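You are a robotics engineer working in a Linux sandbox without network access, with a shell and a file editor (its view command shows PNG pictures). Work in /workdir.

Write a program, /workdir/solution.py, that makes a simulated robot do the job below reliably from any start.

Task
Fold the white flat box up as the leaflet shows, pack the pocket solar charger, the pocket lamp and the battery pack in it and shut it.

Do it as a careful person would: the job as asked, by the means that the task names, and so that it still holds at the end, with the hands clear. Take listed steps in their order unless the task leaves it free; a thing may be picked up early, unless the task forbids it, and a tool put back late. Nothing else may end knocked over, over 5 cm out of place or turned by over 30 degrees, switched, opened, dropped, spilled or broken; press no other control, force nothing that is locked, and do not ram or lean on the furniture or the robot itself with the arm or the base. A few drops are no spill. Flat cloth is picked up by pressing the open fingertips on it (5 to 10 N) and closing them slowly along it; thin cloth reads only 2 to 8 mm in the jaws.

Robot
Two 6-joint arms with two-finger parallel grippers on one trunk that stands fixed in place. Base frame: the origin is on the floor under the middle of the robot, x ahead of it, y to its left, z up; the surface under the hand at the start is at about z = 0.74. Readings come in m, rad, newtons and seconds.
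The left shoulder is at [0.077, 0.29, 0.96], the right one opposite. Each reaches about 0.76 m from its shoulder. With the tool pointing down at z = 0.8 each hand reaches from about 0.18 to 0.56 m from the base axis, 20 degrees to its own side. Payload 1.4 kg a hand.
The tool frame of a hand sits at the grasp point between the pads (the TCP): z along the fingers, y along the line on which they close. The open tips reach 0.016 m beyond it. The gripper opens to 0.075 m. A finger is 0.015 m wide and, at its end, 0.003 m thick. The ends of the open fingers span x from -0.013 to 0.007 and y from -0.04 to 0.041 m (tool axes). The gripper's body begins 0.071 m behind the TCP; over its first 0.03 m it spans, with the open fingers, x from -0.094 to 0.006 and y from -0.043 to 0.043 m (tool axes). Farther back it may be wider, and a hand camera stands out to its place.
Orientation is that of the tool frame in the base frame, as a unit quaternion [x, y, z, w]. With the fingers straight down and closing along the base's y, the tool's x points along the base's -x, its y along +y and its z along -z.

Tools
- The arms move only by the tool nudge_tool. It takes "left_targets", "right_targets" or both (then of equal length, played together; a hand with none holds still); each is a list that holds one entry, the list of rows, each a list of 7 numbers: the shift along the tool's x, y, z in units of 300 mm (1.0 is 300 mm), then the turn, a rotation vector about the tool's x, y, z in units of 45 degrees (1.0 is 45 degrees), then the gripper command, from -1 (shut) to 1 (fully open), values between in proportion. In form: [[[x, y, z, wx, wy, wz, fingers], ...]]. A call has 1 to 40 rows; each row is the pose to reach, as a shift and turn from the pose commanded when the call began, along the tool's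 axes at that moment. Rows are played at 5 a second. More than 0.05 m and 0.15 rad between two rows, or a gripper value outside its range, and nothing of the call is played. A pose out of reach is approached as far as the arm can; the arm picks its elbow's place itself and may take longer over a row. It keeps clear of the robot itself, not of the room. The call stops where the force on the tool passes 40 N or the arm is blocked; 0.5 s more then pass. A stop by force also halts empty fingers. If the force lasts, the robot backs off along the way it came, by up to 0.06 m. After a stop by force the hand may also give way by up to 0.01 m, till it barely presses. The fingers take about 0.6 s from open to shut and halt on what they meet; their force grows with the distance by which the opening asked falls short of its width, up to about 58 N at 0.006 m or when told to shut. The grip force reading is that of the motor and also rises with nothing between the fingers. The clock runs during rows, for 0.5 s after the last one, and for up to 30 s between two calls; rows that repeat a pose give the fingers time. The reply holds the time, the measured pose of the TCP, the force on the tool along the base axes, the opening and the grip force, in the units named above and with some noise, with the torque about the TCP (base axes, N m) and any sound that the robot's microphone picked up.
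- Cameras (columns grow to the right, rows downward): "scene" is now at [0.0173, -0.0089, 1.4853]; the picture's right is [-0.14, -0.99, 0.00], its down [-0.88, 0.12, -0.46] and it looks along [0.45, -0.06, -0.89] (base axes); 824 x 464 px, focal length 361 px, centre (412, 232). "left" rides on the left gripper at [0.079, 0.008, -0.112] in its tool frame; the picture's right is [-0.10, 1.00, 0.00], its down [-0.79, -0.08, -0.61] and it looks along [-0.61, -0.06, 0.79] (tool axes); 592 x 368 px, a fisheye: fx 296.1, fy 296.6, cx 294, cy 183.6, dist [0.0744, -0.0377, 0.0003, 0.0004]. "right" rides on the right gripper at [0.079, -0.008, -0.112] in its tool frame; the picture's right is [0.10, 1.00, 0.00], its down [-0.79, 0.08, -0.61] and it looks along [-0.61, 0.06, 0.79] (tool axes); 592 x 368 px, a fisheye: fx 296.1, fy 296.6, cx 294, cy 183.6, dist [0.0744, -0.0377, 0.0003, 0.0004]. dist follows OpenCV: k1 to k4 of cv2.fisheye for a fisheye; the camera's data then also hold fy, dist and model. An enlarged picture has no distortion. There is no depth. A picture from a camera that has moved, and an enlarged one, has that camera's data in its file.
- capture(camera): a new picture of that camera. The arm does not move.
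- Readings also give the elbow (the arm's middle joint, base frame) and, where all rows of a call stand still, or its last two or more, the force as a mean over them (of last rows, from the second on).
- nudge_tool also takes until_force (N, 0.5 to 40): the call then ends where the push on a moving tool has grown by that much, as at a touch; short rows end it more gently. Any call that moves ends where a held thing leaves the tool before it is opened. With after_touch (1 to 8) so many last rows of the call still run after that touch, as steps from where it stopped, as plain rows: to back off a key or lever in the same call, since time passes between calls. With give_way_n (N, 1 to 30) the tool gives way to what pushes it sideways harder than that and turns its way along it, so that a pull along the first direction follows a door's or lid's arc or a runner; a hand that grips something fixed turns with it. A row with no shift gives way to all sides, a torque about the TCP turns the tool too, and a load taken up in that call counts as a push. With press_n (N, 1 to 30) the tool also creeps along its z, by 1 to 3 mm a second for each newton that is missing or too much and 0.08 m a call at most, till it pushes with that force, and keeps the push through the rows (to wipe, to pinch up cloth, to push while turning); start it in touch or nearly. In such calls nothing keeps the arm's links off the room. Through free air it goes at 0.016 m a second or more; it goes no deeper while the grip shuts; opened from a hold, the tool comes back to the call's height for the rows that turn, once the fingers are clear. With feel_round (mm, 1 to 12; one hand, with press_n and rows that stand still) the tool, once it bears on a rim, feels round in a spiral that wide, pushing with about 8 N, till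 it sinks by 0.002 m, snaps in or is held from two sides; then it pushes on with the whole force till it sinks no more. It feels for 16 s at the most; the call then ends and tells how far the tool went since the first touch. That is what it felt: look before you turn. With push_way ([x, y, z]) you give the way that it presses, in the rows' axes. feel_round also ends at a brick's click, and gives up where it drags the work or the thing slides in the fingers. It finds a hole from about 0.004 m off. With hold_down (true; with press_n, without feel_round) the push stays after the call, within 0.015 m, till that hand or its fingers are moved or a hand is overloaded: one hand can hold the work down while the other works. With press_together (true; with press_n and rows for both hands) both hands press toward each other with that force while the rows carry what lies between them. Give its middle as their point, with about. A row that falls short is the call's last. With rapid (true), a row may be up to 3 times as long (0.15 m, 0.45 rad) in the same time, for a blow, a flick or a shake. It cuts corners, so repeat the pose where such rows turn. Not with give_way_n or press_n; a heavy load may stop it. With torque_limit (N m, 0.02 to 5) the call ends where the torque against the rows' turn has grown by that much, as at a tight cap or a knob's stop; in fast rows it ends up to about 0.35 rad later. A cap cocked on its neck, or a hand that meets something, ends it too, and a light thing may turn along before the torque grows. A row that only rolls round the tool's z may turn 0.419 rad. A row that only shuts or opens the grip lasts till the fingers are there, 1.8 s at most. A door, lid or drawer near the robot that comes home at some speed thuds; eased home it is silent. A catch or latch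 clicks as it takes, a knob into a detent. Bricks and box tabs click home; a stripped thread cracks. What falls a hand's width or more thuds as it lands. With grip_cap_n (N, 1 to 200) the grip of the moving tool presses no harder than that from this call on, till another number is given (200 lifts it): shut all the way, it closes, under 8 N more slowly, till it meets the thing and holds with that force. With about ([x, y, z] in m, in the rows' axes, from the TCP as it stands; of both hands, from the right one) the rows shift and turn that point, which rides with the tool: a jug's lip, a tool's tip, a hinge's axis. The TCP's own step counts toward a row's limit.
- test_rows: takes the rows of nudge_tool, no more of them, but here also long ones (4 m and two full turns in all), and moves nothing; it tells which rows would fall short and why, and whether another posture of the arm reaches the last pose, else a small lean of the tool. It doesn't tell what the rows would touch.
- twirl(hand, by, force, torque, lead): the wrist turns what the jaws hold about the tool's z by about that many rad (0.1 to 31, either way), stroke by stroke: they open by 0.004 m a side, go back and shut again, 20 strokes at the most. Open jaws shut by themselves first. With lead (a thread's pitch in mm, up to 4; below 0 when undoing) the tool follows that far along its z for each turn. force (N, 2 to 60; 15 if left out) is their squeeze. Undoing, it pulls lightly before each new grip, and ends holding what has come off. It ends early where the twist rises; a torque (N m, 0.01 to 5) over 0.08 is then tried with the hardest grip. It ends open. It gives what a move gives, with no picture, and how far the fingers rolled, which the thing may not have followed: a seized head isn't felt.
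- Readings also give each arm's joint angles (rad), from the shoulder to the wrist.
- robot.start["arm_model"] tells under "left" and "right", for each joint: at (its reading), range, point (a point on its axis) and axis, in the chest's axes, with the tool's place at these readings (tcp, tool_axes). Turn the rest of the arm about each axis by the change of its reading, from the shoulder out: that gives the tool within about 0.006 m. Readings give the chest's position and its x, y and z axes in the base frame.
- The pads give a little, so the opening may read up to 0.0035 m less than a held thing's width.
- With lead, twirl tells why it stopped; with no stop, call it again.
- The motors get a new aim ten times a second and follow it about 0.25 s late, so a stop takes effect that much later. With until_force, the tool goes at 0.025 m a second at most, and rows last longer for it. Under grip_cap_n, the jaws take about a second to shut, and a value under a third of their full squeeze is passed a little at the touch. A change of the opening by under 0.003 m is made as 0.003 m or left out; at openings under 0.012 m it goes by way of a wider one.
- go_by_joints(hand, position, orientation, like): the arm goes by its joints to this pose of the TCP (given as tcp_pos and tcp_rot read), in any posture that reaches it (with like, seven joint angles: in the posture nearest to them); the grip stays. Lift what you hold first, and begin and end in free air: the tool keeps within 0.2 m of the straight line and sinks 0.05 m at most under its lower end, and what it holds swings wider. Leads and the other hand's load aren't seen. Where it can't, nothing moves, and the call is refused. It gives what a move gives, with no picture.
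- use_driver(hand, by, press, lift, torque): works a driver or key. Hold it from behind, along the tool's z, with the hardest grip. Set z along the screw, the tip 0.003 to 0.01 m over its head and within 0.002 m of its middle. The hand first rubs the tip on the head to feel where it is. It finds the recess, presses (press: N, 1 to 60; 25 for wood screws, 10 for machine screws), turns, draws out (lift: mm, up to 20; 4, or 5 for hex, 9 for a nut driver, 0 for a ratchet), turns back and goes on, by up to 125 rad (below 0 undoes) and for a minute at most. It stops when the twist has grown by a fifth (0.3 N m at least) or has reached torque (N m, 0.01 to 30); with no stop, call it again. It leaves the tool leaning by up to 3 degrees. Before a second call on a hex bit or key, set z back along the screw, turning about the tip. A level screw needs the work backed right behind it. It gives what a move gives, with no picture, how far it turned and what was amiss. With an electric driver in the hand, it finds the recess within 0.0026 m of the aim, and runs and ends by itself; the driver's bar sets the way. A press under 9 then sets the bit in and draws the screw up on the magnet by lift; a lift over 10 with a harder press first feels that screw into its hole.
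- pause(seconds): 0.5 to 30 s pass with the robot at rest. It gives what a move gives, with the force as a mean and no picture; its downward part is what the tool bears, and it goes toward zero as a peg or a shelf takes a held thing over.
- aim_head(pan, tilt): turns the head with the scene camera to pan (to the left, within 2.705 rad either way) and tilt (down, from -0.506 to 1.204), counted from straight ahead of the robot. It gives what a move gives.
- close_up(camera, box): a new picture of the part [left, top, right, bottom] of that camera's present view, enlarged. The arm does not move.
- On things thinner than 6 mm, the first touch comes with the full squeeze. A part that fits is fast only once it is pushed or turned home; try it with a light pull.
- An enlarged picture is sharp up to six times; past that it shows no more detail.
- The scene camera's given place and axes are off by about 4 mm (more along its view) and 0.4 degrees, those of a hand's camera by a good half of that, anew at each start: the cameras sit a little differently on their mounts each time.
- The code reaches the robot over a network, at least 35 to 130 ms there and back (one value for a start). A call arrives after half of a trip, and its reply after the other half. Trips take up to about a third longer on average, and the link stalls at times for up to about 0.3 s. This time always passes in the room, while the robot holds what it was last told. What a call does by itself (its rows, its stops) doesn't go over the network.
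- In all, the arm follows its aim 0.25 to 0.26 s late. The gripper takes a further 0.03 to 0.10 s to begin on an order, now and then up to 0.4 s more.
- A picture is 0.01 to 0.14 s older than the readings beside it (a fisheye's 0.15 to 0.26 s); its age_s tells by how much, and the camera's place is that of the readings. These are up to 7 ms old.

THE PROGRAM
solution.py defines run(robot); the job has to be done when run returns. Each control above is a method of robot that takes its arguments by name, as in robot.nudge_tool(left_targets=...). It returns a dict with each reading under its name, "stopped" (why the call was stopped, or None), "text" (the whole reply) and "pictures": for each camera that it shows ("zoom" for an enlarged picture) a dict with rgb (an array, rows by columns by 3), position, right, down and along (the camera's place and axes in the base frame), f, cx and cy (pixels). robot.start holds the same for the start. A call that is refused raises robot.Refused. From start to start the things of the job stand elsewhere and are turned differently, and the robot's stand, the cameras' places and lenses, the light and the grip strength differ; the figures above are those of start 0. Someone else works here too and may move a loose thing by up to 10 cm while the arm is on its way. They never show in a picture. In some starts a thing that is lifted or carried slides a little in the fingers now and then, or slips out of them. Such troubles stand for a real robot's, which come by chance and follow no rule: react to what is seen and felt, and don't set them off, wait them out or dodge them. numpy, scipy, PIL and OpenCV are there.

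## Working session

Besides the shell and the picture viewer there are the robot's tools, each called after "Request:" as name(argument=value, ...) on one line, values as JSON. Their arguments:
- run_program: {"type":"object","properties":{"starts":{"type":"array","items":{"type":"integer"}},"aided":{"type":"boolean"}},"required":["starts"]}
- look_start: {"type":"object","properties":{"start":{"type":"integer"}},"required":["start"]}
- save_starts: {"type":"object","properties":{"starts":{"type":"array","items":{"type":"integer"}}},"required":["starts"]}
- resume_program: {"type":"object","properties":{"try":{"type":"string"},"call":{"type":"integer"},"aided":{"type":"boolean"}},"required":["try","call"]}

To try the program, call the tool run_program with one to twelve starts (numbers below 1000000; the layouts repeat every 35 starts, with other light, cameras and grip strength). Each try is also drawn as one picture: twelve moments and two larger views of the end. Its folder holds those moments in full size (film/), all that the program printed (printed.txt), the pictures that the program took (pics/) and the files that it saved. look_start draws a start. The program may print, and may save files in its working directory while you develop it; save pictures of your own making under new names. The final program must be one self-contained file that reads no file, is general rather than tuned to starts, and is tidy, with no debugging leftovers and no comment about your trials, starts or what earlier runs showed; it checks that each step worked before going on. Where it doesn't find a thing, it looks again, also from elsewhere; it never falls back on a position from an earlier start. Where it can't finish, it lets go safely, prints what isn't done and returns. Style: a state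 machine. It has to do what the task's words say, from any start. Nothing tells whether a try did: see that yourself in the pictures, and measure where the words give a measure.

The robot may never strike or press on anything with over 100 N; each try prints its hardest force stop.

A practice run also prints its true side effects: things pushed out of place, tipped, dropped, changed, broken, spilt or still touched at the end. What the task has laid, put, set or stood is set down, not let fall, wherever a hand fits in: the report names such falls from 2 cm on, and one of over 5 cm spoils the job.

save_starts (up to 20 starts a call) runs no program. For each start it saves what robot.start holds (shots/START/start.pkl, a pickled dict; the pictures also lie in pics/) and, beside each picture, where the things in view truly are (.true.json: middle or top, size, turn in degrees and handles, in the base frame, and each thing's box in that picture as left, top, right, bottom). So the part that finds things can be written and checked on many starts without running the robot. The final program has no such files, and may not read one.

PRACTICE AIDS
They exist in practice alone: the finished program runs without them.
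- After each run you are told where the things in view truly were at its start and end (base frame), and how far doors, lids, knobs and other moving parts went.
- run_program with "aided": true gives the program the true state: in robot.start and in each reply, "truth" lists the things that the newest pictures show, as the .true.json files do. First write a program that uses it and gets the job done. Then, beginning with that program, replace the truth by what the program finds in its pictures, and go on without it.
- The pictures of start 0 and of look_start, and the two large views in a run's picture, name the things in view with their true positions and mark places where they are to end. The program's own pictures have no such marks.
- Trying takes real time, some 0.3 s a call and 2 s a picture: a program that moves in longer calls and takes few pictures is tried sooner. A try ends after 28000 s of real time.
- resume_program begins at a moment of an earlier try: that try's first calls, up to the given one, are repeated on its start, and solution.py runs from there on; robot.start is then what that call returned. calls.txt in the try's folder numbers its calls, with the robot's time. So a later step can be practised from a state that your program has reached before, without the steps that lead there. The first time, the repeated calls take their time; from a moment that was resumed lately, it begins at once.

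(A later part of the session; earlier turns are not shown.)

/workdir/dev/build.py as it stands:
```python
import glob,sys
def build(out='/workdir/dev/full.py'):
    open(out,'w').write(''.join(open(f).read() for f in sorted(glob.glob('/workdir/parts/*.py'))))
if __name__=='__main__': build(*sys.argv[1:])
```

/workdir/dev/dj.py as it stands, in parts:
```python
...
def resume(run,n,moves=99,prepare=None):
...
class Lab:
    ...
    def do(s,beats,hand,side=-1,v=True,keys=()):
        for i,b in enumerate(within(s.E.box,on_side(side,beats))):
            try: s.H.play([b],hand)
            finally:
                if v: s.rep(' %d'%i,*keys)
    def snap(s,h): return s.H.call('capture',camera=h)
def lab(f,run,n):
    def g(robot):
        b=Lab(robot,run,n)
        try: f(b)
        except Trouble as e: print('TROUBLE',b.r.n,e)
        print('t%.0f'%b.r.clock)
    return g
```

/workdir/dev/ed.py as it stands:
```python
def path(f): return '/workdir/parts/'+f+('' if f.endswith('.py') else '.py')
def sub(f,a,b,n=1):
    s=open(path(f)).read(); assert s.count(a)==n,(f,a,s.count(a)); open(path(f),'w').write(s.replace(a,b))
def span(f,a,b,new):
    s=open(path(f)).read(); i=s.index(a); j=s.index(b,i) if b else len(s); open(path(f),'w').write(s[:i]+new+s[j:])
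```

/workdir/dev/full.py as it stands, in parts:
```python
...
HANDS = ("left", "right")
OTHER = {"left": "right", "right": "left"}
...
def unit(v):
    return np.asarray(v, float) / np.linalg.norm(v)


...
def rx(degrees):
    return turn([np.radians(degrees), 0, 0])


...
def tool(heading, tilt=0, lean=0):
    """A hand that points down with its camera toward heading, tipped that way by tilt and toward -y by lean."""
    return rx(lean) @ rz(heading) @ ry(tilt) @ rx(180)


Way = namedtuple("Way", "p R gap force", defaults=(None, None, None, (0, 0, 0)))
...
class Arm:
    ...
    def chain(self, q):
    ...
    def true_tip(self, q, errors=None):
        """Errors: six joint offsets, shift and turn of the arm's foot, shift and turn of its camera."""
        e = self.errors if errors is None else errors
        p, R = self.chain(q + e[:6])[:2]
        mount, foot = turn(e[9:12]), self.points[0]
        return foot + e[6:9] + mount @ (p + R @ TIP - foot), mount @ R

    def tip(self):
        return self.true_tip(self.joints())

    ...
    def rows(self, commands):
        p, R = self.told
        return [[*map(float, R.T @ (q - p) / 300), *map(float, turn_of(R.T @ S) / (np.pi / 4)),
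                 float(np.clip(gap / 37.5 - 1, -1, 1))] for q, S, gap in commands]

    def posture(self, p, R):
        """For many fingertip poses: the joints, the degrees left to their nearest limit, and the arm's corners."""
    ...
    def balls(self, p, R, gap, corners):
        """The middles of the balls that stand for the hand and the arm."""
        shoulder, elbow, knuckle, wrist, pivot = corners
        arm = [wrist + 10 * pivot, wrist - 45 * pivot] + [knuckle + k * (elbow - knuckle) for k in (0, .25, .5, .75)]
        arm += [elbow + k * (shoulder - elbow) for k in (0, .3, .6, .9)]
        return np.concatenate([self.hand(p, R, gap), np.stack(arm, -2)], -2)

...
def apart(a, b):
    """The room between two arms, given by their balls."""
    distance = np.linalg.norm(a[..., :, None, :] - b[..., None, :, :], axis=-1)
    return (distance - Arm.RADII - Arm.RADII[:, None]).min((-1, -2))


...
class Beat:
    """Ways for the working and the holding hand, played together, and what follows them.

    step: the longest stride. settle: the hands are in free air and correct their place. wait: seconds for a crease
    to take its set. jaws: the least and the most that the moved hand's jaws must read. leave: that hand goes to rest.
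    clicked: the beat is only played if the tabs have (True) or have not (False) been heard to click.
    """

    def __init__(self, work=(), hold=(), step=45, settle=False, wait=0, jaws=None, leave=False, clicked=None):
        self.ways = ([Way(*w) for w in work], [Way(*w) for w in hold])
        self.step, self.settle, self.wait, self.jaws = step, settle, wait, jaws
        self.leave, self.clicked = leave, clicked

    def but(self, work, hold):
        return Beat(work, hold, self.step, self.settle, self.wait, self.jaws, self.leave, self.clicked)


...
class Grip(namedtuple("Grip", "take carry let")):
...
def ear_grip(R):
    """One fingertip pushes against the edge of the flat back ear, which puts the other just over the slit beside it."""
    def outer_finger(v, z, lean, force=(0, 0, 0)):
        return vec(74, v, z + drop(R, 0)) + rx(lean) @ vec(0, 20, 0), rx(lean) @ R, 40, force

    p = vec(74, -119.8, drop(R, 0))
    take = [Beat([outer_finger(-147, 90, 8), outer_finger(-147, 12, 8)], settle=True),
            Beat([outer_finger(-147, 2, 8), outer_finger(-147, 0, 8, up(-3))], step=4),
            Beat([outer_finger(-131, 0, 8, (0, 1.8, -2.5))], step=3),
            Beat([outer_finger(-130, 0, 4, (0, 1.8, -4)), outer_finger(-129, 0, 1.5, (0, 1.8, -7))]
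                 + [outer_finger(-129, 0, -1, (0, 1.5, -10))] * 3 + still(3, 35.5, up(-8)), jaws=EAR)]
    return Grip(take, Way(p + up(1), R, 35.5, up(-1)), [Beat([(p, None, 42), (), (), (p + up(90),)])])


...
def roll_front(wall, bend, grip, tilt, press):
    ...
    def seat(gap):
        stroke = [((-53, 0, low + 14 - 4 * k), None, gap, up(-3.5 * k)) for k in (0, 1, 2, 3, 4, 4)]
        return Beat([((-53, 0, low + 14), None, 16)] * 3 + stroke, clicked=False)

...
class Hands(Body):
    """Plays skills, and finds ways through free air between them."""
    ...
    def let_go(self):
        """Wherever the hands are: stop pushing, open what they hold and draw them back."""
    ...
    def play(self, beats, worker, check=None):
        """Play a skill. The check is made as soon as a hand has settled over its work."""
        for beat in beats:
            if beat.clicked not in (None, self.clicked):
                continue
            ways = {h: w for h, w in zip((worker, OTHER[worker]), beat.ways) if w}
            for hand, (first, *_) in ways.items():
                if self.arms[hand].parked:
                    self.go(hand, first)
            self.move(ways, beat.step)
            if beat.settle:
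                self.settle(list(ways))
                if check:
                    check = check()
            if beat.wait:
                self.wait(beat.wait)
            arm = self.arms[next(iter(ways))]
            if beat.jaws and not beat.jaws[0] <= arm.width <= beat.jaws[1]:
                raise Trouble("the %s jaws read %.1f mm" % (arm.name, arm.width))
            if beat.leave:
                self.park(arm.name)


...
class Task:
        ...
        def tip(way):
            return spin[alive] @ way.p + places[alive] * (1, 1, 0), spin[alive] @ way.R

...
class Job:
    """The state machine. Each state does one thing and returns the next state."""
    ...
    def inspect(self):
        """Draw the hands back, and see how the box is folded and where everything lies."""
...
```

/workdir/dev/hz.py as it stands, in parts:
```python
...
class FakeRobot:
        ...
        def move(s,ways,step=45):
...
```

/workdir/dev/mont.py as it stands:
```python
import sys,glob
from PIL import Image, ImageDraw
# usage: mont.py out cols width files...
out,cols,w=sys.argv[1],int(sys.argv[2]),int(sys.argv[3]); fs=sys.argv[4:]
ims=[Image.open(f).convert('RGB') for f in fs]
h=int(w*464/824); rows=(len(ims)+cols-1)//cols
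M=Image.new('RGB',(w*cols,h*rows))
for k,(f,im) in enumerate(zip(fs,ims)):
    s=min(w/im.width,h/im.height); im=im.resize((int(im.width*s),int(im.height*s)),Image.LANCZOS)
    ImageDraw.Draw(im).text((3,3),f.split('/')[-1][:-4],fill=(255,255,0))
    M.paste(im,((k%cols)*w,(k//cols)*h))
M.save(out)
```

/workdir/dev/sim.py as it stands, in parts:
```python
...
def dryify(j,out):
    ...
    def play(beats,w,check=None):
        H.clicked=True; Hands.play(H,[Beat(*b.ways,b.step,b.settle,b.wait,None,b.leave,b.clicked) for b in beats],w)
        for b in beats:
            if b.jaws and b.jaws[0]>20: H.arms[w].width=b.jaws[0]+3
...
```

```bash
cd /workdir/runs/146_start158/pics; python3 /workdir/dev/mont.py /workdir/pics/m1.png 2 800 215_zoom.png 229_zoom.png 270_zoom.png 121_zoom.png
```

```text
(no output)
```

View /workdir/pics/m1.png

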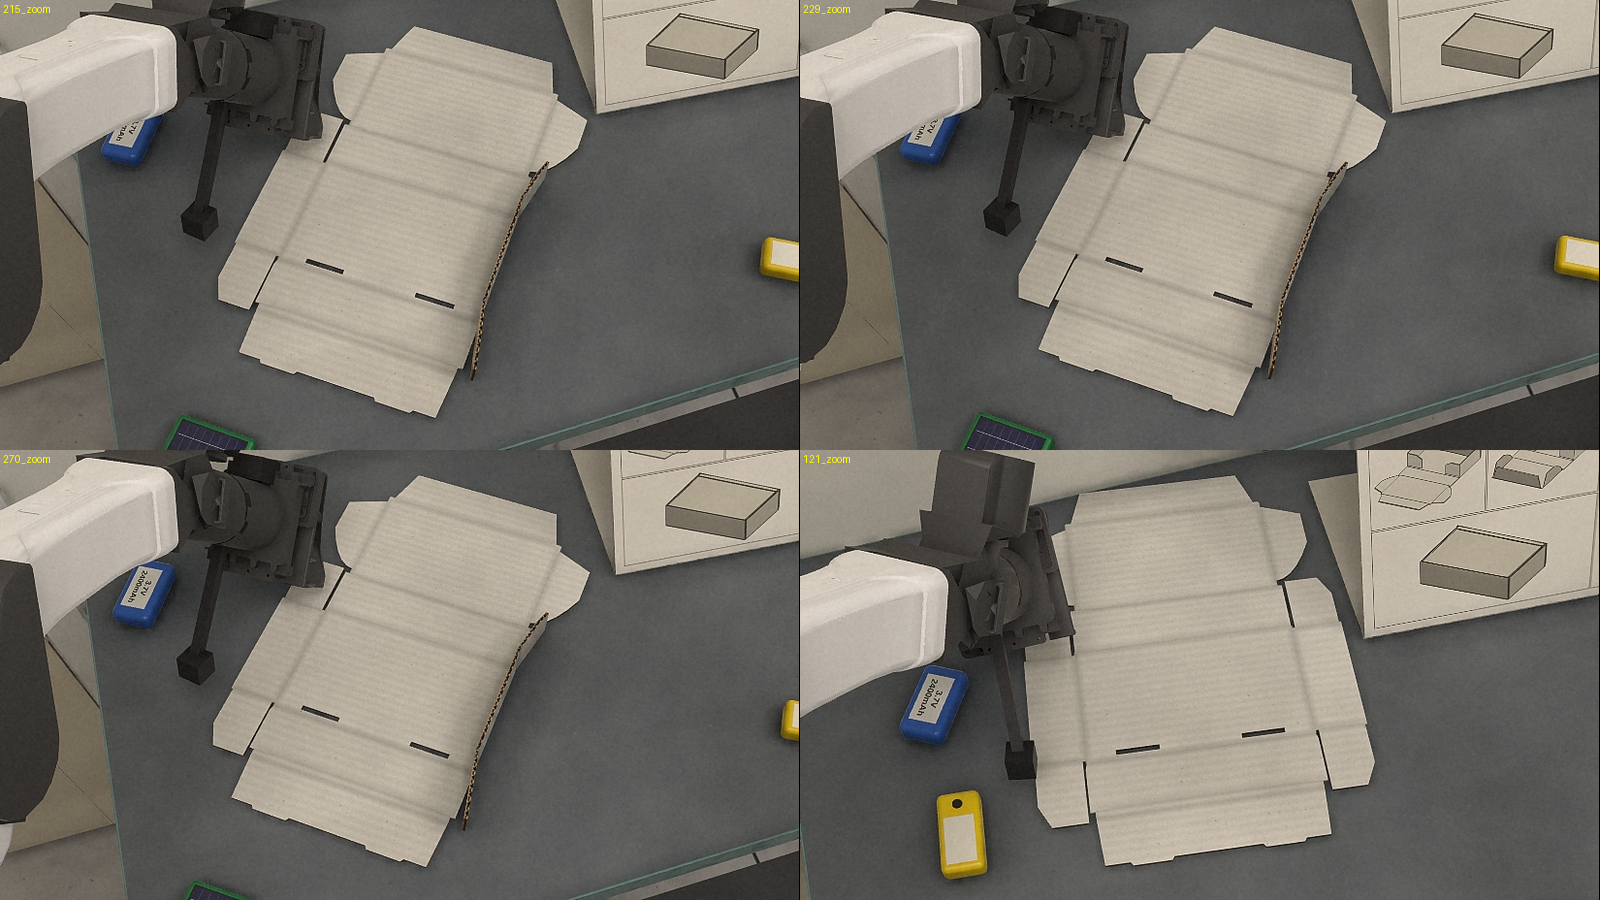

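```bash
cd /workdir/dev; cat > t0.py <<'E'
from ed import *
sub('20_skills','''    clicked: the beat is only played if the tabs have (True) or have not (False) been heard to click.
    """

    def __init__(self, work=(), hold=(), step=45, settle=False, wait=0, jaws=None, leave=False, clicked=None):
        self.ways = ([Way(*w) for w in work], [Way(*w) for w in hold])
        self.step, self.settle, self.wait, self.jaws = step, settle, wait, jaws
        self.leave, self.clicked = leave, clicked

    def but(self, work, hold):
        return Beat(work, hold, self.step, self.settle, self.wait, self.jaws, self.leave, self.clicked)
''','''    when: a test of the hands and the moved arm, without which the beat is left out.
    """

    def __init__(self, work=(), hold=(), step=45, settle=False, wait=0, jaws=None, leave=False, when=None):
        self.ways = ([Way(*w) for w in work], [Way(*w) for w in hold])
        self.step, self.settle, self.wait, self.jaws = step, settle, wait, jaws
        self.leave, self.when = leave, when

    def but(self, work, hold):
        return Beat(work, hold, self.step, self.settle, self.wait, self.jaws, self.leave, self.when)


def clicked(hands, _):
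    return hands.clicked


def not_clicked(hands, _):
    return not hands.clicked


def lagging(_, arm):
    """Whether friction holds the fingertip back from where it is pushed along the table."""
    return (arm.aim.p - arm.tip()[0]) @ unit(arm.aim.force * (1, 1, 0)) > 3.5
''')
sub('20_skills','clicked=False','when=not_clicked')
sub('20_skills','clicked=True','when=clicked',3)
sub('20_skills','''            Beat([outer_finger(-131, 0, 8, (0, 1.8, -2.5))], step=3),
''','''            Beat([outer_finger(-131, 0, 8, (0, 1.8, -2.5))], step=3),
            *[Beat([outer_finger(-131, 0, 8, (0, push, -1.5))] * 2, when=lagging) for push in (2.4, 3.4, 4.6, 6)],
''')
sub('25_play','''            if beat.clicked not in (None, self.clicked):
                continue
            ways = {h: w for h, w in zip((worker, OTHER[worker]), beat.ways) if w}
''','''            ways = {h: w for h, w in zip((worker, OTHER[worker]), beat.ways) if w}
            arm = self.arms[next(iter(ways))]
            if beat.when and not beat.when(self, arm):
                continue
''')
sub('25_play','''            arm = self.arms[next(iter(ways))]
            if beat.jaws''','''            if beat.jaws''')
E
python3 t0.py; python3 build.py; sed -i 's/b.leave,b.clicked/b.leave,None if b.when is lagging else b.when/' sim.py
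cat > ../solution.py <<'E'
import sys; sys.path.insert(0,'/workdir/dev')
from dj import *
def f(b):
    for tilt in (36,42,28,12):
        g=ear_grip(tool(180,tilt)); print('tilt',tilt)
        try:
            b.do(g.take[:3],'left',1)
            if tilt==36: b.snap('left')
            b.do(g.take[3:],'left',1)
            if tilt==36: b.snap('left')
            b.do([Beat([g.carry]*2)]+g.let,'left',1)
        except Trouble as e: print(e); b.H.let_go()
        b.j.inspect()
run=lab(f,'146_start158',177)
E
cd ..; python3 -c "import solution"
```

```text
(no output)
```

Request:
resume_program(try="146_start158", call=177, aided=true)

```text
start 158: the program ran to its end; ended at 367 s after 32 calls; force stops 0; side effects: none; picture: runs/147_start158/film.png
truly, at the start (base frame, m): white flat box middle [0.495, -0.134, 0.741], turned -98.0 degrees; pocket solar charger middle [0.273, 0.127, 0.748], turned 144.0 degrees; white flat box inside top [0.496, -0.134, 0.743], turned -98.0 degrees; pocket lamp middle [0.341, 0.042, 0.749], turned 85.0 degrees; battery pack middle [0.542, 0.073, 0.749], turned 59.0 degrees; white flat box inner wall middle [0.365, -0.116, 0.741], turned to -0.0 degrees (shut 90.0, open 0.0); white flat box wall top middle [0.391, -0.12, 0.741], turned to -0.0 degrees (shut 90.0, open 0.0); white flat box left front ear middle [0.43, -0.005, 0.741], turned to -0.0 degrees (shut 90.0, open 0.0); white flat box front wall middle [0.416, -0.123, 0.741], turned to -0.0 degrees (shut 90.0, open 0.0); white flat box right front ear middle [0.397, -0.241, 0.741], turned to -0.0 degrees (shut 90.0, open 0.0); white flat box left side middle [0.511, -0.016, 0.741], turned to 0.0 degrees (shut 90.0, open 0.0); white flat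 box right side middle [0.478, -0.252, 0.741], turned to 0.0 degrees (shut 90.0, open 0.0); white flat box back wall middle [0.573, -0.145, 0.741], turned to -0.0 degrees (shut 90.0, open 0.0); white flat box right back ear middle [0.556, -0.263, 0.741], turned to 0.0 degrees (shut 90.0, open 0.0); white flat box left back ear middle [0.589, -0.027, 0.741], turned to 0.0 degrees (shut 90.0, open 0.0); white flat box lid middle [0.646, -0.155, 0.741], turned to -0.0 degrees (shut 90.0, open 0.0)
truly, at the end (base frame, m): white flat box middle [0.423, -0.076, 0.742], turned -128.0 degrees; pocket solar charger middle [0.273, 0.127, 0.748], turned 144.0 degrees; white flat box inside top [0.424, -0.077, 0.743], turned -128.0 degrees; pocket lamp middle [0.288, -0.416, 0.749], turned -30.0 degrees; battery pack middle [0.613, 0.141, 0.749], turned 60.0 degrees; box leaflet middle [0.58, -0.518, 0.873], turned -95.0 degrees; white flat box right back ear middle [0.421, -0.205, 0.763], turned to -11.7 degrees (shut 90.0, open 0.0); white flat box right lid wing middle [0.48, -0.256, 0.742], turned to 0.1 degrees (shut 90.0, open 0.0); white flat box right side middle [0.362, -0.154, 0.764], turned to 84.2 degrees (shut 90.0, open 0.0); red plug middle [0.277, -0.782, 0.746], turned 0.0 degrees; yellow plug middle [0.337, -0.777, 0.746], turned 0.0 degrees; white flat box right front ear middle [0.294, -0.109, 0.763], turned to -11.7 degrees (shut 90.0, open 0.0); green plug middle [0.307, -0.847, 0.746], turned 0.0 degrees
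truly, parts that move: white flat box inner wall turns from 90 (shut) to 0 (open) degrees: -0 at the start, -0 to -0 on the way, -0 at the end; white flat box wall top turns from 90 (shut) to 0 (open) degrees: -0 at the start, -0 to -0 on the way, -0 at the end; white flat box left front ear turns from 90 (shut) to 0 (open) degrees: -0 at the start, -0 to 0.3 on the way, 0.3 at the end; white flat box front wall turns from 90 (shut) to 0 (open) degrees: -0 at the start, -0 to 0.3 on the way, -0 at the end; white flat box right front ear turns from 90 (shut) to 0 (open) degrees: -0 at the start, -27.9 to -0 on the way, -11.7 at the end; white flat box left side turns from 90 (shut) to 0 (open) degrees: 0 at the start, -1 to 1.4 on the way, -0.2 at the end; white flat box right side turns from 90 (shut) to 0 (open) degrees: 0 at the start, 0 to 146.3 on the way, 84.2 at the end; white flat box back wall turns from 90 (shut) to 0 (open) degrees: -0 at the start, -1 to 0.4 on the way, -0 at the end
tilt 36
 0 l(73.2 126.9 17.6) F(1 -0 0) w40.3 b(-1 -1 0) 
 1 l(69.6 126.5 3.2) F(1 -0 -5) w40.3 b(-1 -1 0) 
 2 l(70.5 121.4 3.0) F(3 -2 -3) w40.3 b(-1 -1 0) 
 0 l(71.3 104.4 4.5) F(0 -2 -2) w40.3 b(-2 -11 -1) 
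 1 l(71.3 104.4 4.5) F(0 -2 -2) w40.3 b(-2 -11 -1) 
 2 l(71.3 104.4 4.5) F(0 -2 -2) w40.3 b(-2 -11 -1) 
 3 l(71.3 104.4 4.5) F(0 -2 -2) w40.3 b(-2 -11 -1) 
 4 l(69.7 105.5 -1.0) F(0 1 -6) w38.5 b(-2 -13 -1) 
 0 l(70.1 119.5 1.7) F(0 0 -0) w38.5 b(-3 -1 -1) 
 1 l(74.8 120.8 98.9) F(-1 -1 1) w42.4 b(-3 -1 -1) 
tilt 42
 0 l(72.9 127.1 17.2) F(-1 -0 1) w39.5 b(-1 -1 0) 
 1 l(68.2 123.4 5.1) F(-0 0 -3) w39.5 b(-1 -1 0) 
 2 l(68.8 118.3 5.3) F(-1 -3 -1) w39.5 b(-1 -1 0) 
 0 l(68.4 101.2 5.8) F(1 -1 0) w39.5 b(-3 -16 -1) 
 1 l(68.4 101.2 5.8) F(1 -1 0) w39.5 b(-3 -16 -1) 
 2 l(68.4 101.2 5.8) F(1 -1 0) w39.5 b(-3 -16 -1) 
 3 l(68.4 101.2 5.8) F(1 -1 0) w39.5 b(-3 -16 -1) 
 4 l(66.5 103.5 -0.3) F(0 1 -8) w38.5 b(-4 -17 -1) 
 0 l(68.0 122.6 4.5) F(-1 1 1) w38.5 b(-1 2 0) 
 1 l(73.7 123.8 105.1) F(-2 0 1) w42.4 b(-1 -1 -1) 
tilt 28
 0  b(-0 -1 -0) 
the left hand finds no free way
tilt 12
 0  b(-0 -1 -0) 
the left hand finds no free way
t366
```

```bash
cd /workdir/dev; sed -i 's/for push in (2.4, 3.4, 4.6, 6)/for push in (1.9, 2.7, 3.8, 5.2)/' ../parts/20_skills.py; python3 build.py
cat > ../solution.py <<'E'
import sys; sys.path.insert(0,'/workdir/dev')
from dj import *
Job.MOST_TROUBLES=4
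run=resume('146_start158',177)
E
cd ..; python3 -c "import solution"
```

```text
(no output)
```

Request:
resume_program(try="146_start158", call=177, aided=true)

```text
start 158: the program ran to its end; ended at 827 s after 227 calls; force stops 0; side effects: none; picture: runs/148_start158/film.png
truly, at the start (base frame, m): white flat box middle [0.495, -0.134, 0.741], turned -98.0 degrees; pocket solar charger middle [0.273, 0.127, 0.748], turned 144.0 degrees; white flat box inside top [0.496, -0.134, 0.743], turned -98.0 degrees; pocket lamp middle [0.341, 0.042, 0.749], turned 85.0 degrees; battery pack middle [0.542, 0.073, 0.749], turned 59.0 degrees; white flat box inner wall middle [0.365, -0.116, 0.741], turned to -0.0 degrees (shut 90.0, open 0.0); white flat box wall top middle [0.391, -0.12, 0.741], turned to -0.0 degrees (shut 90.0, open 0.0); white flat box left front ear middle [0.43, -0.005, 0.741], turned to -0.0 degrees (shut 90.0, open 0.0); white flat box front wall middle [0.416, -0.123, 0.741], turned to -0.0 degrees (shut 90.0, open 0.0); white flat box right front ear middle [0.397, -0.241, 0.741], turned to -0.0 degrees (shut 90.0, open 0.0); white flat box left side middle [0.511, -0.016, 0.741], turned to 0.0 degrees (shut 90.0, open 0.0); white flat box right side middle [0.478, -0.252, 0.741], turned to 0.0 degrees (shut 90.0, open 0.0); white flat box back wall middle [0.573, -0.145, 0.741], turned to -0.0 degrees (shut 90.0, open 0.0); white flat box right back ear middle [0.556, -0.263, 0.741], turned to 0.0 degrees (shut 90.0, open 0.0); white flat box left back ear middle [0.589, -0.027, 0.741], turned to 0.0 degrees (shut 90.0, open 0.0); white flat box lid middle [0.646, -0.155, 0.741], turned to -0.0 degrees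 (shut 90.0, open 0.0)
truly, at the end (base frame, m): white flat box middle [0.366, -0.045, 0.742], turned -54.0 degrees; pocket solar charger middle [0.273, 0.127, 0.748], turned 144.0 degrees; white flat box inside top [0.367, -0.044, 0.743], turned -54.0 degrees; battery pack middle [0.268, -0.296, 0.749], turned 0.0 degrees; white flat box right lid wing middle [0.555, -0.042, 0.748], turned to 22.8 degrees (shut 90.0, open 0.0); white flat box wall top middle [0.322, -0.076, 0.787], turned to 78.8 degrees (shut 90.0, open 0.0); white flat box inner wall middle [0.325, -0.074, 0.766], turned to 100.1 degrees (shut 90.0, open 0.0); white flat box front wall middle [0.32, -0.078, 0.764], turned to 89.5 degrees (shut 90.0, open 0.0); white flat box right side middle [0.422, -0.124, 0.764], turned to 88.8 degrees (shut 90.0, open 0.0); white flat box right back ear middle [0.452, -0.072, 0.765], turned to 87.1 degrees (shut 90.0, open 0.0); white flat box lid middle [0.49, 0.044, 0.742], turned to -0.2 degrees (shut 90.0, open 0.0); white flat box lid flap middle [0.535, 0.076, 0.759], turned to 77.7 degrees (shut 90.0, open 0.0); white flat box back wall middle [0.43, 0.001, 0.742], turned to -0.1 degrees (shut 90.0, open 0.0); white flat box left side middle [0.309, 0.034, 0.764], turned to 88.8 degrees (shut 90.0, open 0.0); white flat box left back ear middle [0.369, 0.045, 0.765], turned to 86.8 degrees (shut 90.0, open 0.0); white flat box left lid wing middle [0.434, 0.128, 0.755], turned to 54.6 degrees (shut 90.0, open 0.0)
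truly, parts that move: white flat box inner wall turns from 90 (shut) to 0 (open) degrees: -0 at the start, -0 to 109.9 on the way, 100.1 at the end; white flat box wall top turns from 90 (shut) to 0 (open) degrees: -0 at the start, -0 to 98.5 on the way, 78.8 at the end; white flat box left front ear turns from 90 (shut) to 0 (open) degrees: -0 at the start, -27.9 to 152.1 on the way, 89.6 at the end; white flat box front wall turns from 90 (shut) to 0 (open) degrees: -0 at the start, -0 to 90.7 on the way, 89.5 at the end; white flat box right front ear turns from 90 (shut) to 0 (open) degrees: -0 at the start, -11.7 to 152.4 on the way, 89.6 at the end; white flat box left side turns from 90 (shut) to 0 (open) degrees: 0 at the start, 0 to 146.6 on the way, 88.8 at the end; white flat box right side turns from 90 (shut) to 0 (open) degrees: 0 at the start, 0 to 91.9 on the way, 88.8 at the end; white flat box back wall turns from 90 (shut) to 0 (open) degrees: -0 at the start, -3.9 to 1 on the way, -0.1 at the end
ls/l13 [ls85] re/r10 [rfe87 rbe90] Sl42:b(260,-300) Hr(415,-48,65) le/l11 [lfe88 lbe88] li/r8 [fw88 wt96/84 iw91] lw/l12 [lw54] f/l20 [fl78] Hr(353,-43,34) rw/r10 #393 While in 'fold': a pose was out of reach.
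#395 While in 'recover': a pose was out of reach.
#397 While in 'recover': a pose was out of reach.
#399 While in 'recover': a pose was out of reach.
#401 While in 'recover': a pose was out of reach.
While in 'give_up': a pose was out of reach.
Not done: bend up the right wing; pack the solar charger; pack the lamp; pack the battery pack; shut the lid.
t824
```

```bash
cd /workdir/runs/148_start158; sed -n '/== li/,$p' trace.txt | cut -c1-230
```

```text
== li/r8 #286 t577 [415.5 -46.5  63.7] 23
  agree #291 0.92
  0 #291 l(19 98 59) F(0 -1 0) w35.9  
  1 #292 l(19 96 28) F(-0 1 0) w2.1 ls 90 
  2 #296 l(20 97 67) F(-0 1 1) w2.1 r(-179 17 19) F(-0 -0 0) w0.0 ls 80 box(0 3 1|10)
  3 #297 l(21 97 66) F(0 1 0) w2.1 r(-145 9 4) F(1 -1 -0) w0.0  box(3 2 1|10)
  4 #298 l(21 100 30) F(-0 -0 -0) w2.1 r(-145 9 4) F(1 -1 0) w0.0 iw 2 wt 3 fw 6 ls 90 box(3 3 1|0)
  5 #299 l(22 99 99) F(-1 -1 1) w35.9 r(-145 9 4) F(1 0 0) w0.0 fw 2 ls 85 box(5 3 1|2)
  6 #300 l(19 14 14) F(0 -0 -1) w0.0 r(-145 9 4) F(1 -0 0) w0.0  box(6 3 1|2)
  7 #301 l(19 17 -2) F(-4 2 -19) w0.0 r(-145 9 4) F(1 -0 0) w0.0 fw 5 box(6 3 1|0)
  8 #302 l(19 17 -2) F(-3 1 -19) w0.0 r(-104 8 69) F(3 -2 -1) w0.0 iw 8 wt 9 fw 47 box(6 3 1|0)
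  9 #303 l(19 17 -2) F(-3 -1 -19) w0.0 r(-110 2 64) F(2 -1 0) w44.5 iw 6 wt 6 fw 61 box(6 3 1|0)
  10 #304 l(19 17 -2) F(-3 -0 -19) w0.0 r(-65 2 70) F(3 -0 -0) w44.5 lfe 90 fw 91 rfe 90 box(6 3 1|0)
  11 #305 l(19 17 -2) F(-3 1 -19) w0.0 r(-41 1 48) F(-1 -1 -5) w47.3 iw 13 wt 69 lfe 97 rfe 97 box(6 3 1|0)
  12 #306 l(19 17 -2) F(-3 0 -18) w0.0 r(-43 1 30) F(0 0 -7) w47.3 iw 15 wt 98 lfe 93 rfe 93 ls 91 rs 91 box(6 3 1|0)
  13 #307 l(19 17 -2) F(-4 0 -20) w0.0 r(-56 1 52) F(0 -0 -2) w47.3 iw 8 wt 88 lfe 88 fw 72 rfe 88 ls 86 rs 86 box(6 3 1|0)
  14 #308 l(19 17 -2) F(-4 -1 -19) w0.0 r(-42 2 30) F(1 -2 -11) w40.0 iw 39 wt 85 lfe 94 fw 84 rfe 94 ls 92 rs 92 box(6 3 1|0)
  15 #309 l(19 17 -2) F(-3 0 -20) w0.0 r(-46 -1 17) F(1 -1 -8) w17.4 iw 76 lfe 90 fw 89 rfe 90 ls 89 rs 89 box(6 3 1|0)
   STOP 310 stopped in row 7 (right hand): the held thing left the tool; the commanded pose is now the
  16 #311 l(17 16 -3) F(-4 -0 -21) w0.0 r(-51 1 16) F(2 -3 -20) w8.6 iw 109 wt 72 box(3 6 1|0)
   STOP 312 stopped in row 7 (right hand): the held thing left the tool; the commanded pose is now the
  17 #313 l(16 15 -2) F(-3 1 -19) w0.0 r(-51 -4 12) F(1 -1 -17) w8.3  box(3 6 1|0)
  18 #314 l(16 15 -2) F(-2 1 -20) w0.0 r(-51 -2 16) F(0 1 -20) w8.8  box(3 6 1|0)
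  19 #315 l(16 15 -2) F(-2 -0 -20) w0.0 r(-51 -2 13) F(1 -0 -16) w9.1 iw 106 wt 74 box(3 6 1|0)
  20 #316 l(16 15 -2) F(-3 1 -20) w0.0 r(-51 -6 -2) F(1 -0 -12) w9.9 iw 102 wt 78 box(3 6 1|0)
   TEXT 317 heard: click, click
  21 #317 l(16 15 -2) F(-2 1 -20) w0.0 r(-51 -4 11) F(0 1 -15) w9.4 iw 99 wt 82 box(3 6 1|0)
  28 #318 l(16 15 -2) F(-2 0 -20) w0.0 r(-51 -2 80) F(-1 -0 0) w24.4  box(3 6 1|0)
  29 #320 r(-51 -2 79) F(0 -0 -0) w24.4  box(3 6 1|0)
  30 #321 r(-43 -1 54) F(-1 0 1) w0.0  box(3 6 1|0)
  31 #322 r(-43 -1 45) F(0 1 -1) w0.0 iw 95 wt 84 box(3 6 1|0)
  32 #323 r(-44 -1 97) F(-0 1 0) w0.0  box(3 6 1|0)
  agree #325 0.95
  seen #326 [412.5 -41.   64.5] fw88 wt96/84 iw91 
== lw/l12 #326 t667 [412.5 -41.   64.5] 26
  agree #331 0.95
  0 #331 r(-54 61 57) F(-0 -1 0) w35.9  
  1 #332 r(-52 60 29) F(0 1 0) w8.8  
  2 #336 l(164 151 26) F(-0 -0 -0) w53.6 r(-52 60 57) F(-1 0 1) w8.8 iw 97 
  3 #337 l(164 106 26) F(1 -1 -1) w53.6 r(-52 60 56) F(-0 1 0) w8.8  
  4 #338 l(163 108 24) F(-0 -1 -0) w7.5 r(-53 59 56) F(0 1 0) w8.8 bw -4 lw 31 box(-1 -2 -1|1)
  5 #339 l(165 101 15) F(0 -1 -1) w2.1 r(-51 58 29) F(1 1 -1) w8.8 bw 1 lw 47 box(2 -3 -1|0)
  6 #341 l(165 101 16) F(0 -1 -1) w2.1 wt 82 box(1 -4 -1|0)
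  7 #343 l(165 83 20) F(-0 -1 -3) w2.1 lw 100 box(1 -5 -0|1)
  8 #344 l(165 124 99) F(-0 0 0) w30.2 lw 55 box(1 -4 -1|0)
  agree #346 0.94
  seen #347 [417.  -41.5  63.7] lw54 
== f/l20 #347 t717 [417.  -41.5  63.7] 16
  agree #352 0.93
  0 #352 r(-53 -62 59) F(-0 0 -0) w35.9  
  1 #353 r(-53 -61 29) F(0 0 -0) w8.8  
  2 #357 l(264 1 25) F(-2 2 1) w54.1 r(-52 -61 57) F(-3 1 2) w8.8  
  3 #358 l(214 2 27) F(-2 2 1) w54.1 r(-52 -61 57) F(-1 -0 2) w8.8  
  4 #359 l(212 2 32) F(-1 2 -0) w2.1 r(-54 -61 57) F(-2 -0 2) w8.8 iw 99 lid 4 fl 46 box(-1 2 -0|1)
  5 #360 l(212 2 18) F(-0 -1 -1) w2.1 r(-54 -61 29) F(1 -1 0) w8.8 fl 42 
  6 #362 l(211 2 18) F(0 -1 -2) w2.1  
  7 #364 l(188 3 8) F(-1 -1 -2) w2.1 lid 0 fl 139 box(-4 1 -0|0)
  8 #365 l(214 2 101) F(-0 -0 1) w29.9 fl 78 box(-3 3 -0|0)
  agree #367 0.95
  seen #368 [413.  -43.   63.7] fl78 
== Hr(353,-43,34) #368 t759 [413.  -43.   63.7] 
  agree #373 0.94
  0 #373 r(-54 60 59) F(1 -1 0) w35.9  
  1 #374 r(-54 60 27) F(0 -1 1) w9.1  
  0 #376 r(-50 56 97) F(0 0 0) w35.9 wt 80 box(1 -3 -0|0)
  agree #378 0.95
  seen #379 [356.  -45.   33.2]  
== rw/r10 #379 t780 [356.  -45.   33.2] 23
  agree #384 0.96
  0 #384 l(-53 -60 59) F(1 -2 -0) w35.9  
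  1 #385 l(-53 -61 28) F(-1 0 -1) w8.8  
  2 #389 l(-54 -61 57) F(-0 1 0) w8.8 r(163 -152 24) F(3 -2 -1) w54.1  box(-1 3 0|0)
  3 #390 l(-54 -61 57) F(-1 0 0) w8.8 r(163 -102 26) F(-3 2 -0) w54.1  box(-1 3 0|0)
  4 #391 l(-54 -60 56) F(0 1 1) w8.8 r(164 -102 29) F(-1 1 -0) w6.8 bw -4 rw 36 box(-2 4 1|1)
  5 #392 l(-53 -65 35) F(0 -1 -1) w8.8 r(166 -101 20) F(-0 0 1) w2.1 bw -0 lid -4 rw 46 box(-1 -2 2|1)
   TEXT 393 left hand out of reach, approached as far as the arm can: row 6 (row 6: the arm would meet the other arm; short by 0.018 m and 0.0 rad)
  6 #393 l(-53 -56 43) F(0 -1 1) w35.9 r(166 -101 20) F(-0 -1 -1) w2.1  box(-1 -2 2|2)
TROUBLE #393 a pose was out of reach
== recover #393
   TEXT 395 left hand out of reach, approached as far as the arm can: row 1 (row 1: the arm would meet the other arm; short by 0.017 m and 0.0 rad)
TROUBLE #395 a pose was out of reach
== recover #395
   TEXT 397 left hand out of reach, approached as far as the arm can: row 1 (row 1: the arm would meet the other arm; short by 0.018 m and 0.0 rad)
TROUBLE #397 a pose was out of reach
== recover #397
   TEXT 399 left hand out of reach, approached as far as the arm can: row 1 (row 1: the arm would meet the other arm; short by 0.019 m and 0.0 rad)
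TROUBLE #399 a pose was out of reach
== recover #399
   TEXT 401 left hand out of reach, approached as far as the arm can: row 1 (row 1: the arm would meet the other arm; short by 0.02 m and 0.0 rad)
TROUBLE #401 a pose was out of reach
== recover #401
   TEXT 403 left hand out of reach, approached as far as the arm can: row 1 (row 1: the arm would meet the other arm; short by 0.019 m and 0.0 rad)
```

```bash
cd /workdir/dev; wc -l coll.py hb.py; cat coll.py | cut -c1-260 | head -50; grep -l "meet the other arm" ../runs/*/printed.txt ../runs/*/trace.txt; grep -l test_rows *.py
```

```text
  50 coll.py
  39 hb.py
  89 total
from hz import *
class Crude(NoRoom):
    def __init__(s,box): s.F=Frame(*box.pose[:2],-45 if box.pose[0]<260 else 0)
    def clearance(s,balls,push=0):
        b=s.F.inner(balls); r=Arm.RADII
        d=np.linalg.norm(np.maximum(np.stack([150-b[...,0],b[...,1]+150,b[...,2]-270],-1),0),axis=-1)-r
        return np.minimum(np.minimum(NoRoom.clearance(s,balls,push),d.min(-1)),(230-b[...,0]-r).min(-1))
def survey_pose(a):
    return Way(a.points[0]*(1,1,0)+vec(50,270*a.side,270),tool(180+80*a.side,25),60)
def f(b):
    import time
    D={'start':b.robot.start if hasattr(b,'robot') else None,'truth':dict(b.truth),'cal':[],'touch':[]}; real='Dry' not in type(b).__name__
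    b.room=NoRoom(); b.park('left'); b.go('right',survey_pose(b.arms['right']))
    b.call('aim_head',pan=-0.3,tilt=1.1); r=b.call('capture',camera='scene'); b.room=Crude(b.box)
    if real:
        D['survey']=r; b.scene=r['pictures']['scene']
        D['blank']=b.look(235,(45,0,0)); b.find()
        c=np.mean([b.item(n).origin for n in WIDTH],0); D['items']=b.look(230,b.box.inner(c))
    for h in HANDS:
        a=b.arms[h]; 
        if real:
            r=b.call('capture',camera=h) if 0 else None
        keep=(a.read_p,a.read_R); a.read(D['start']); C=Calibration(a,D['start']['pictures'][h]); a.read_p,a.read_R=keep
        t0=time.time(); P=list(C.poses(b.box,b.room,b.arms[OTHER[h]].figure())); print(h,len(P),'%.1fs'%(time.time()-t0),end=' ')
        for w in P:
            b.go(h,w); b.move({h:[Way(),Way()]}); r=b.call('capture',camera=h)
            if real:
                D['cal'].append((h,r)); print('%.2f'%C.add(r['pictures'][h],b.box),end=' '); a.aim=a.aim._replace(**dict(zip('pR',a.true_tip(a.q))))
        e=a.errors; print('\n  ',np.degrees(e[:6]),e[6:9],np.degrees(e[9:12]),e[12:15],np.degrees(e[15:]),'rms %.2f'%np.sqrt(np.mean(C.misses(e/C.DOUBT)[18:]**2)) if real else '')
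        pts=b.box.outer([(u,v,3) for u in (-120,-25,25,130,180) for v in (-70,0,70)]); done=0
        for R in (tool(180,15,0),tool(180+50*a.side,35,0),tool(180-40*a.side,20,25*a.side),tool(180,35,-30*a.side)):
            m=a.posture(pts,np.broadcast_to(R,(len(pts),3,3))); cl=b.room.clearance(a.balls(pts,np.broadcast_to(R,(len(pts),3,3)),0,m[2])); k=np.argmax(np.minimum(m[1],cl/2))
            if min(m[1][k],cl[k]/2)<5 or done>=3: continue
            p=pts[k]+up(drop(R,0)); b.go(h,Way(p+up(40),R,0)); b.move({h:[Way(p+up(12))]}); b.settle([h]); b.move({h:[Way(p+up(1)),Way(p,None,None,up(-5)),Way(force=up(-5))]},4); done+=1
            if real:
                tip,S=a.tip(); print('   z %.1f F %.0f'%(tip[2]-drop(S,0)-3,a.push[2]),end=''); D['touch'].append((h,tip,S,b.look(60,b.box.inner(p)),a.errors.copy()))
            b.move({h:[Way(p+up(60))]})
        print(); b.park(h)
    if real:
        D['after']=b.look(235,(45,0,0)); D['truth1']=dict(b.truth); D['rest']=b.call('capture',camera='scene'); pickle.dump(D,open('coll.pkl','wb'))
        b.call('aim_head',pan=2.5,tilt=0); print('t',b.clock)
def run(robot):
    b=Dev(robot,cal=False)
    try: f(b)
    except Trouble as e: print('TROUBLE',e)
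if __name__=='__main__':
    for s in map(int,sys.argv[1:]):
        def g(b):
            b.robot=type('R',(),{'start':pickle.load(open('/workdir/shots/%d/start.pkl'%s,'rb'))}); f(b)
        print('==',s); dry(g,None,s)
../runs/016_start63/printed.txt
../runs/029_start63/printed.txt
../runs/030_start63/printed.txt
../runs/051_start63/printed.txt
../runs/075_start63/printed.txt
../runs/105_start63/printed.txt
../runs/140_start144/trace.txt
../runs/148_start158/trace.txt
e22.py
```

View /workdir/runs/148_start158/film.png

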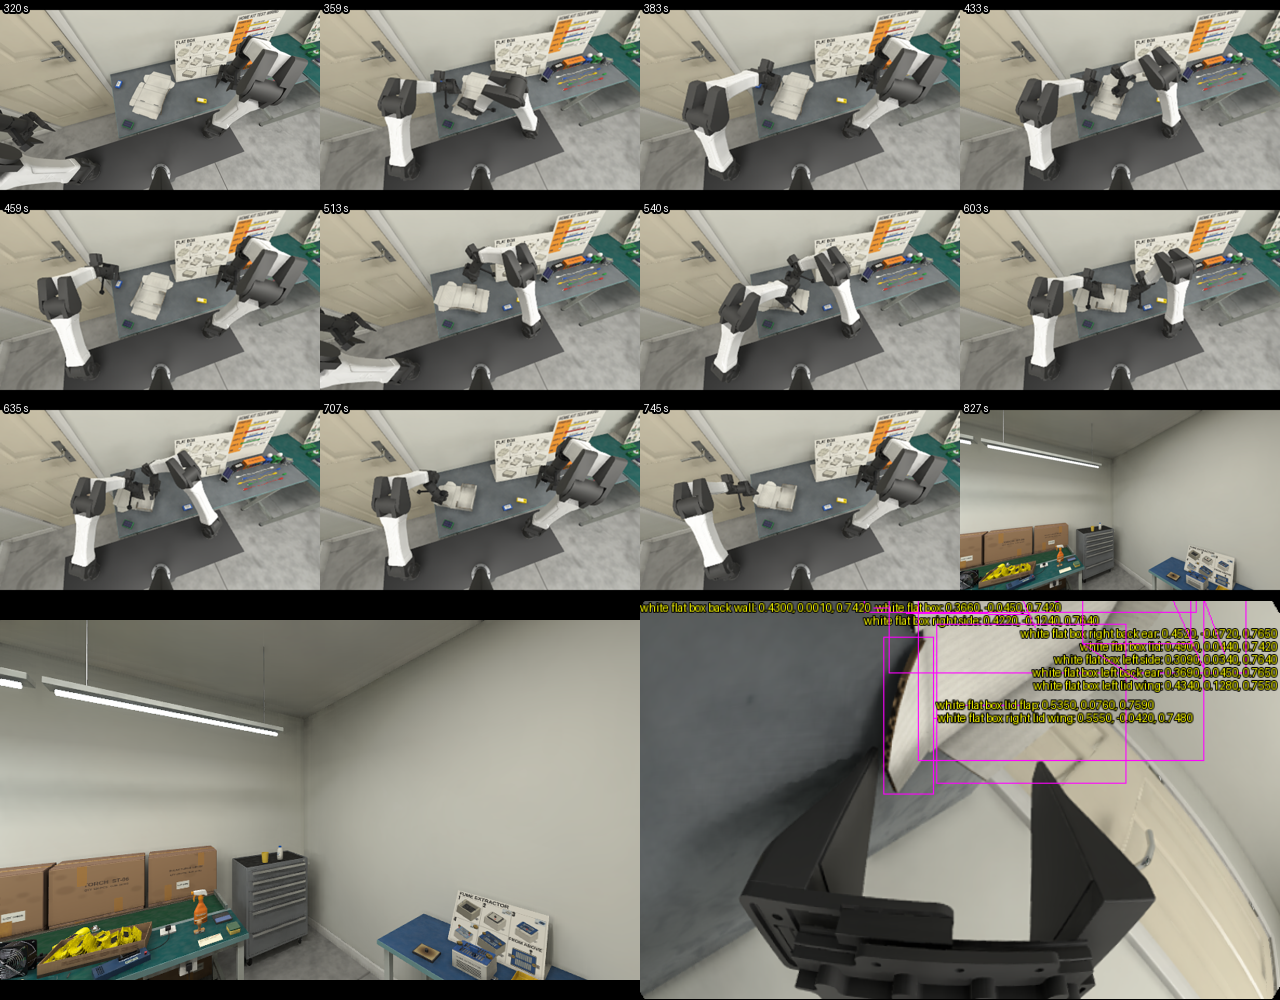

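```bash
cd /workdir/dev; cat > sc.py <<'E'
"""map the arm-to-arm guard"""
from hz import *
def config(a,q):
    p,R=a.true_tip(q); return a.balls(p,R,a.width,a.posture(p,R)[2])
def run(robot):
    H=Hands(robot); A=H.arms; rng=np.random.default_rng(1); D=[]; pool={}
    H.move({h:[Way(gap=30)]*3 for h in HANDS})
    for h,a in A.items():
        p=rng.uniform((250,-260,15),(620,220,130),(30000,3)); R=Rotation.from_euler("XZY",rng.uniform((-45,0,-10),(45,360,45),p.shape),True).as_matrix()@rx(180)
        q,m,co=a.posture(p,R); ok=(m>6)&(R[:,2,2]<-0.6); pool[h]=q[ok],a.balls(p,R,30,co)[ok]
    while len(D)<450:
        i,k=(rng.integers(len(pool[h][0])) for h in HANDS)
        if not -25<apart(pool['left'][1][i],pool['right'][1][k])<15: continue
        goal={'left':pool['left'][0][i],'right':pool['right'][0][k]}; s=np.linspace(0,1,61)[1:]
        Q={h:A[h].q+s[:,None]*(goal[h]-A[h].q) for h in HANDS}; B={}
        for h,a in A.items():
            T=[a.true_tip(q) for q in Q[h]]; p,R=np.array([t[0] for t in T]),np.array([t[1] for t in T]); B[h]=a.balls(p,R,30,a.posture(p,R)[2])
        d=apart(B['left'],B['right']); first=np.argmax(d<75)
        if first<30: continue
        s=np.r_[np.linspace(0,s[first],11)[1:-1],np.linspace(s[first],1,31)]
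        Q={h:A[h].q+s[:,None]*(goal[h]-A[h].q) for h in HANDS}
        try: r=robot.test_rows(**{h+'_targets':[A[h].rows([(*A[h].chain(q)[:2],30) for q in Q[h]])] for h in HANDS})
        except robot.Refused as e: print(e); break
        if len(D)<2: print(r['text'][:700])
        D.append((Q,r['text']))
    pickle.dump((robot.start,D),open('sc.pkl','wb'))
E
cat > ../solution.py <<'E'
import sys; sys.path.insert(0,'/workdir/dev')
from sc import *
E
cd ..; python3 -c "import solution"; sed -i 's/len(D)<450/len(D)<300/' dev/sc.py
```

```text
(no output)
```

Request:
run_program(starts=[158], aided=true)

```text
start 158: the program ran to its end; ended at 93 s after 301 calls; force stops 0; side effects: none; picture: runs/149_start158/film.png
truly, at the start (base frame, m): white flat box middle [0.495, -0.134, 0.741], turned -98.0 degrees; pocket solar charger middle [0.273, 0.127, 0.748], turned 144.0 degrees; white flat box inside top [0.496, -0.134, 0.743], turned -98.0 degrees; pocket lamp middle [0.341, 0.042, 0.749], turned 85.0 degrees; battery pack middle [0.542, 0.073, 0.749], turned 59.0 degrees; white flat box inner wall middle [0.365, -0.116, 0.741], turned to -0.0 degrees (shut 90.0, open 0.0); white flat box wall top middle [0.391, -0.12, 0.741], turned to -0.0 degrees (shut 90.0, open 0.0); white flat box left front ear middle [0.43, -0.005, 0.741], turned to -0.0 degrees (shut 90.0, open 0.0); white flat box front wall middle [0.416, -0.123, 0.741], turned to -0.0 degrees (shut 90.0, open 0.0); white flat box right front ear middle [0.397, -0.241, 0.741], turned to -0.0 degrees (shut 90.0, open 0.0); white flat box left side middle [0.511, -0.016, 0.741], turned to 0.0 degrees (shut 90.0, open 0.0); white flat box right side middle [0.478,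 -0.252, 0.741], turned to 0.0 degrees (shut 90.0, open 0.0); white flat box back wall middle [0.573, -0.145, 0.741], turned to -0.0 degrees (shut 90.0, open 0.0); white flat box right back ear middle [0.556, -0.263, 0.741], turned to 0.0 degrees (shut 90.0, open 0.0); white flat box left back ear middle [0.589, -0.027, 0.741], turned to 0.0 degrees (shut 90.0, open 0.0); white flat box lid middle [0.646, -0.155, 0.741], turned to -0.0 degrees (shut 90.0, open 0.0)
truly, at the end (base frame, m): white flat box middle [0.495, -0.134, 0.741], turned -98.0 degrees; pocket solar charger middle [0.273, 0.127, 0.748], turned 144.0 degrees; white flat box inside top [0.496, -0.134, 0.743], turned -98.0 degrees; pocket lamp middle [0.341, 0.042, 0.749], turned 85.0 degrees; battery pack middle [0.542, 0.073, 0.749], turned 59.0 degrees; white flat box inner wall middle [0.365, -0.116, 0.741], turned to -0.0 degrees (shut 90.0, open 0.0); white flat box wall top middle [0.391, -0.12, 0.741], turned to -0.0 degrees (shut 90.0, open 0.0); white flat box left front ear middle [0.43, -0.005, 0.741], turned to -0.0 degrees (shut 90.0, open 0.0); white flat box front wall middle [0.416, -0.123, 0.741], turned to -0.0 degrees (shut 90.0, open 0.0); white flat box right front ear middle [0.397, -0.241, 0.741], turned to -0.0 degrees (shut 90.0, open 0.0); white flat box left side middle [0.511, -0.016, 0.741], turned to 0.0 degrees (shut 90.0, open 0.0); white flat box right side middle [0.478, -0.252, 0.741], turned to 0.0 degrees (shut 90.0, open 0.0); white flat box back wall middle [0.573, -0.145, 0.741], turned to -0.0 degrees (shut 90.0, open 0.0); white flat box right back ear middle [0.556, -0.263, 0.741], turned to 0.0 degrees (shut 90.0, open 0.0); white flat box left back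 ear middle [0.589, -0.027, 0.741], turned to 0.0 degrees (shut 90.0, open 0.0); white flat box lid middle [0.646, -0.155, 0.741], turned to -0.0 degrees (shut 90.0, open 0.0)
truly, parts that move: white flat box inner wall turns from 90 (shut) to 0 (open) degrees: -0 at the start, -0 to -0 on the way, -0 at the end; white flat box wall top turns from 90 (shut) to 0 (open) degrees: -0 at the start, -0 to -0 on the way, -0 at the end; white flat box left front ear turns from 90 (shut) to 0 (open) degrees: -0 at the start, -0 to -0 on the way, -0 at the end; white flat box front wall turns from 90 (shut) to 0 (open) degrees: -0 at the start, -0 to -0 on the way, -0 at the end; white flat box right front ear turns from 90 (shut) to 0 (open) degrees: -0 at the start, -0 to -0 on the way, -0 at the end; white flat box left side turns from 90 (shut) to 0 (open) degrees: 0 at the start, 0 to 0 on the way, 0 at the end; white flat box right side turns from 90 (shut) to 0 (open) degrees: 0 at the start, 0 to 0 on the way, 0 at the end; white flat box back wall turns from 90 (shut) to 0 (open) degrees: -0 at the start, -0 to -0 on the way, -0 at the end
every row is in reach
every row is in reach
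```

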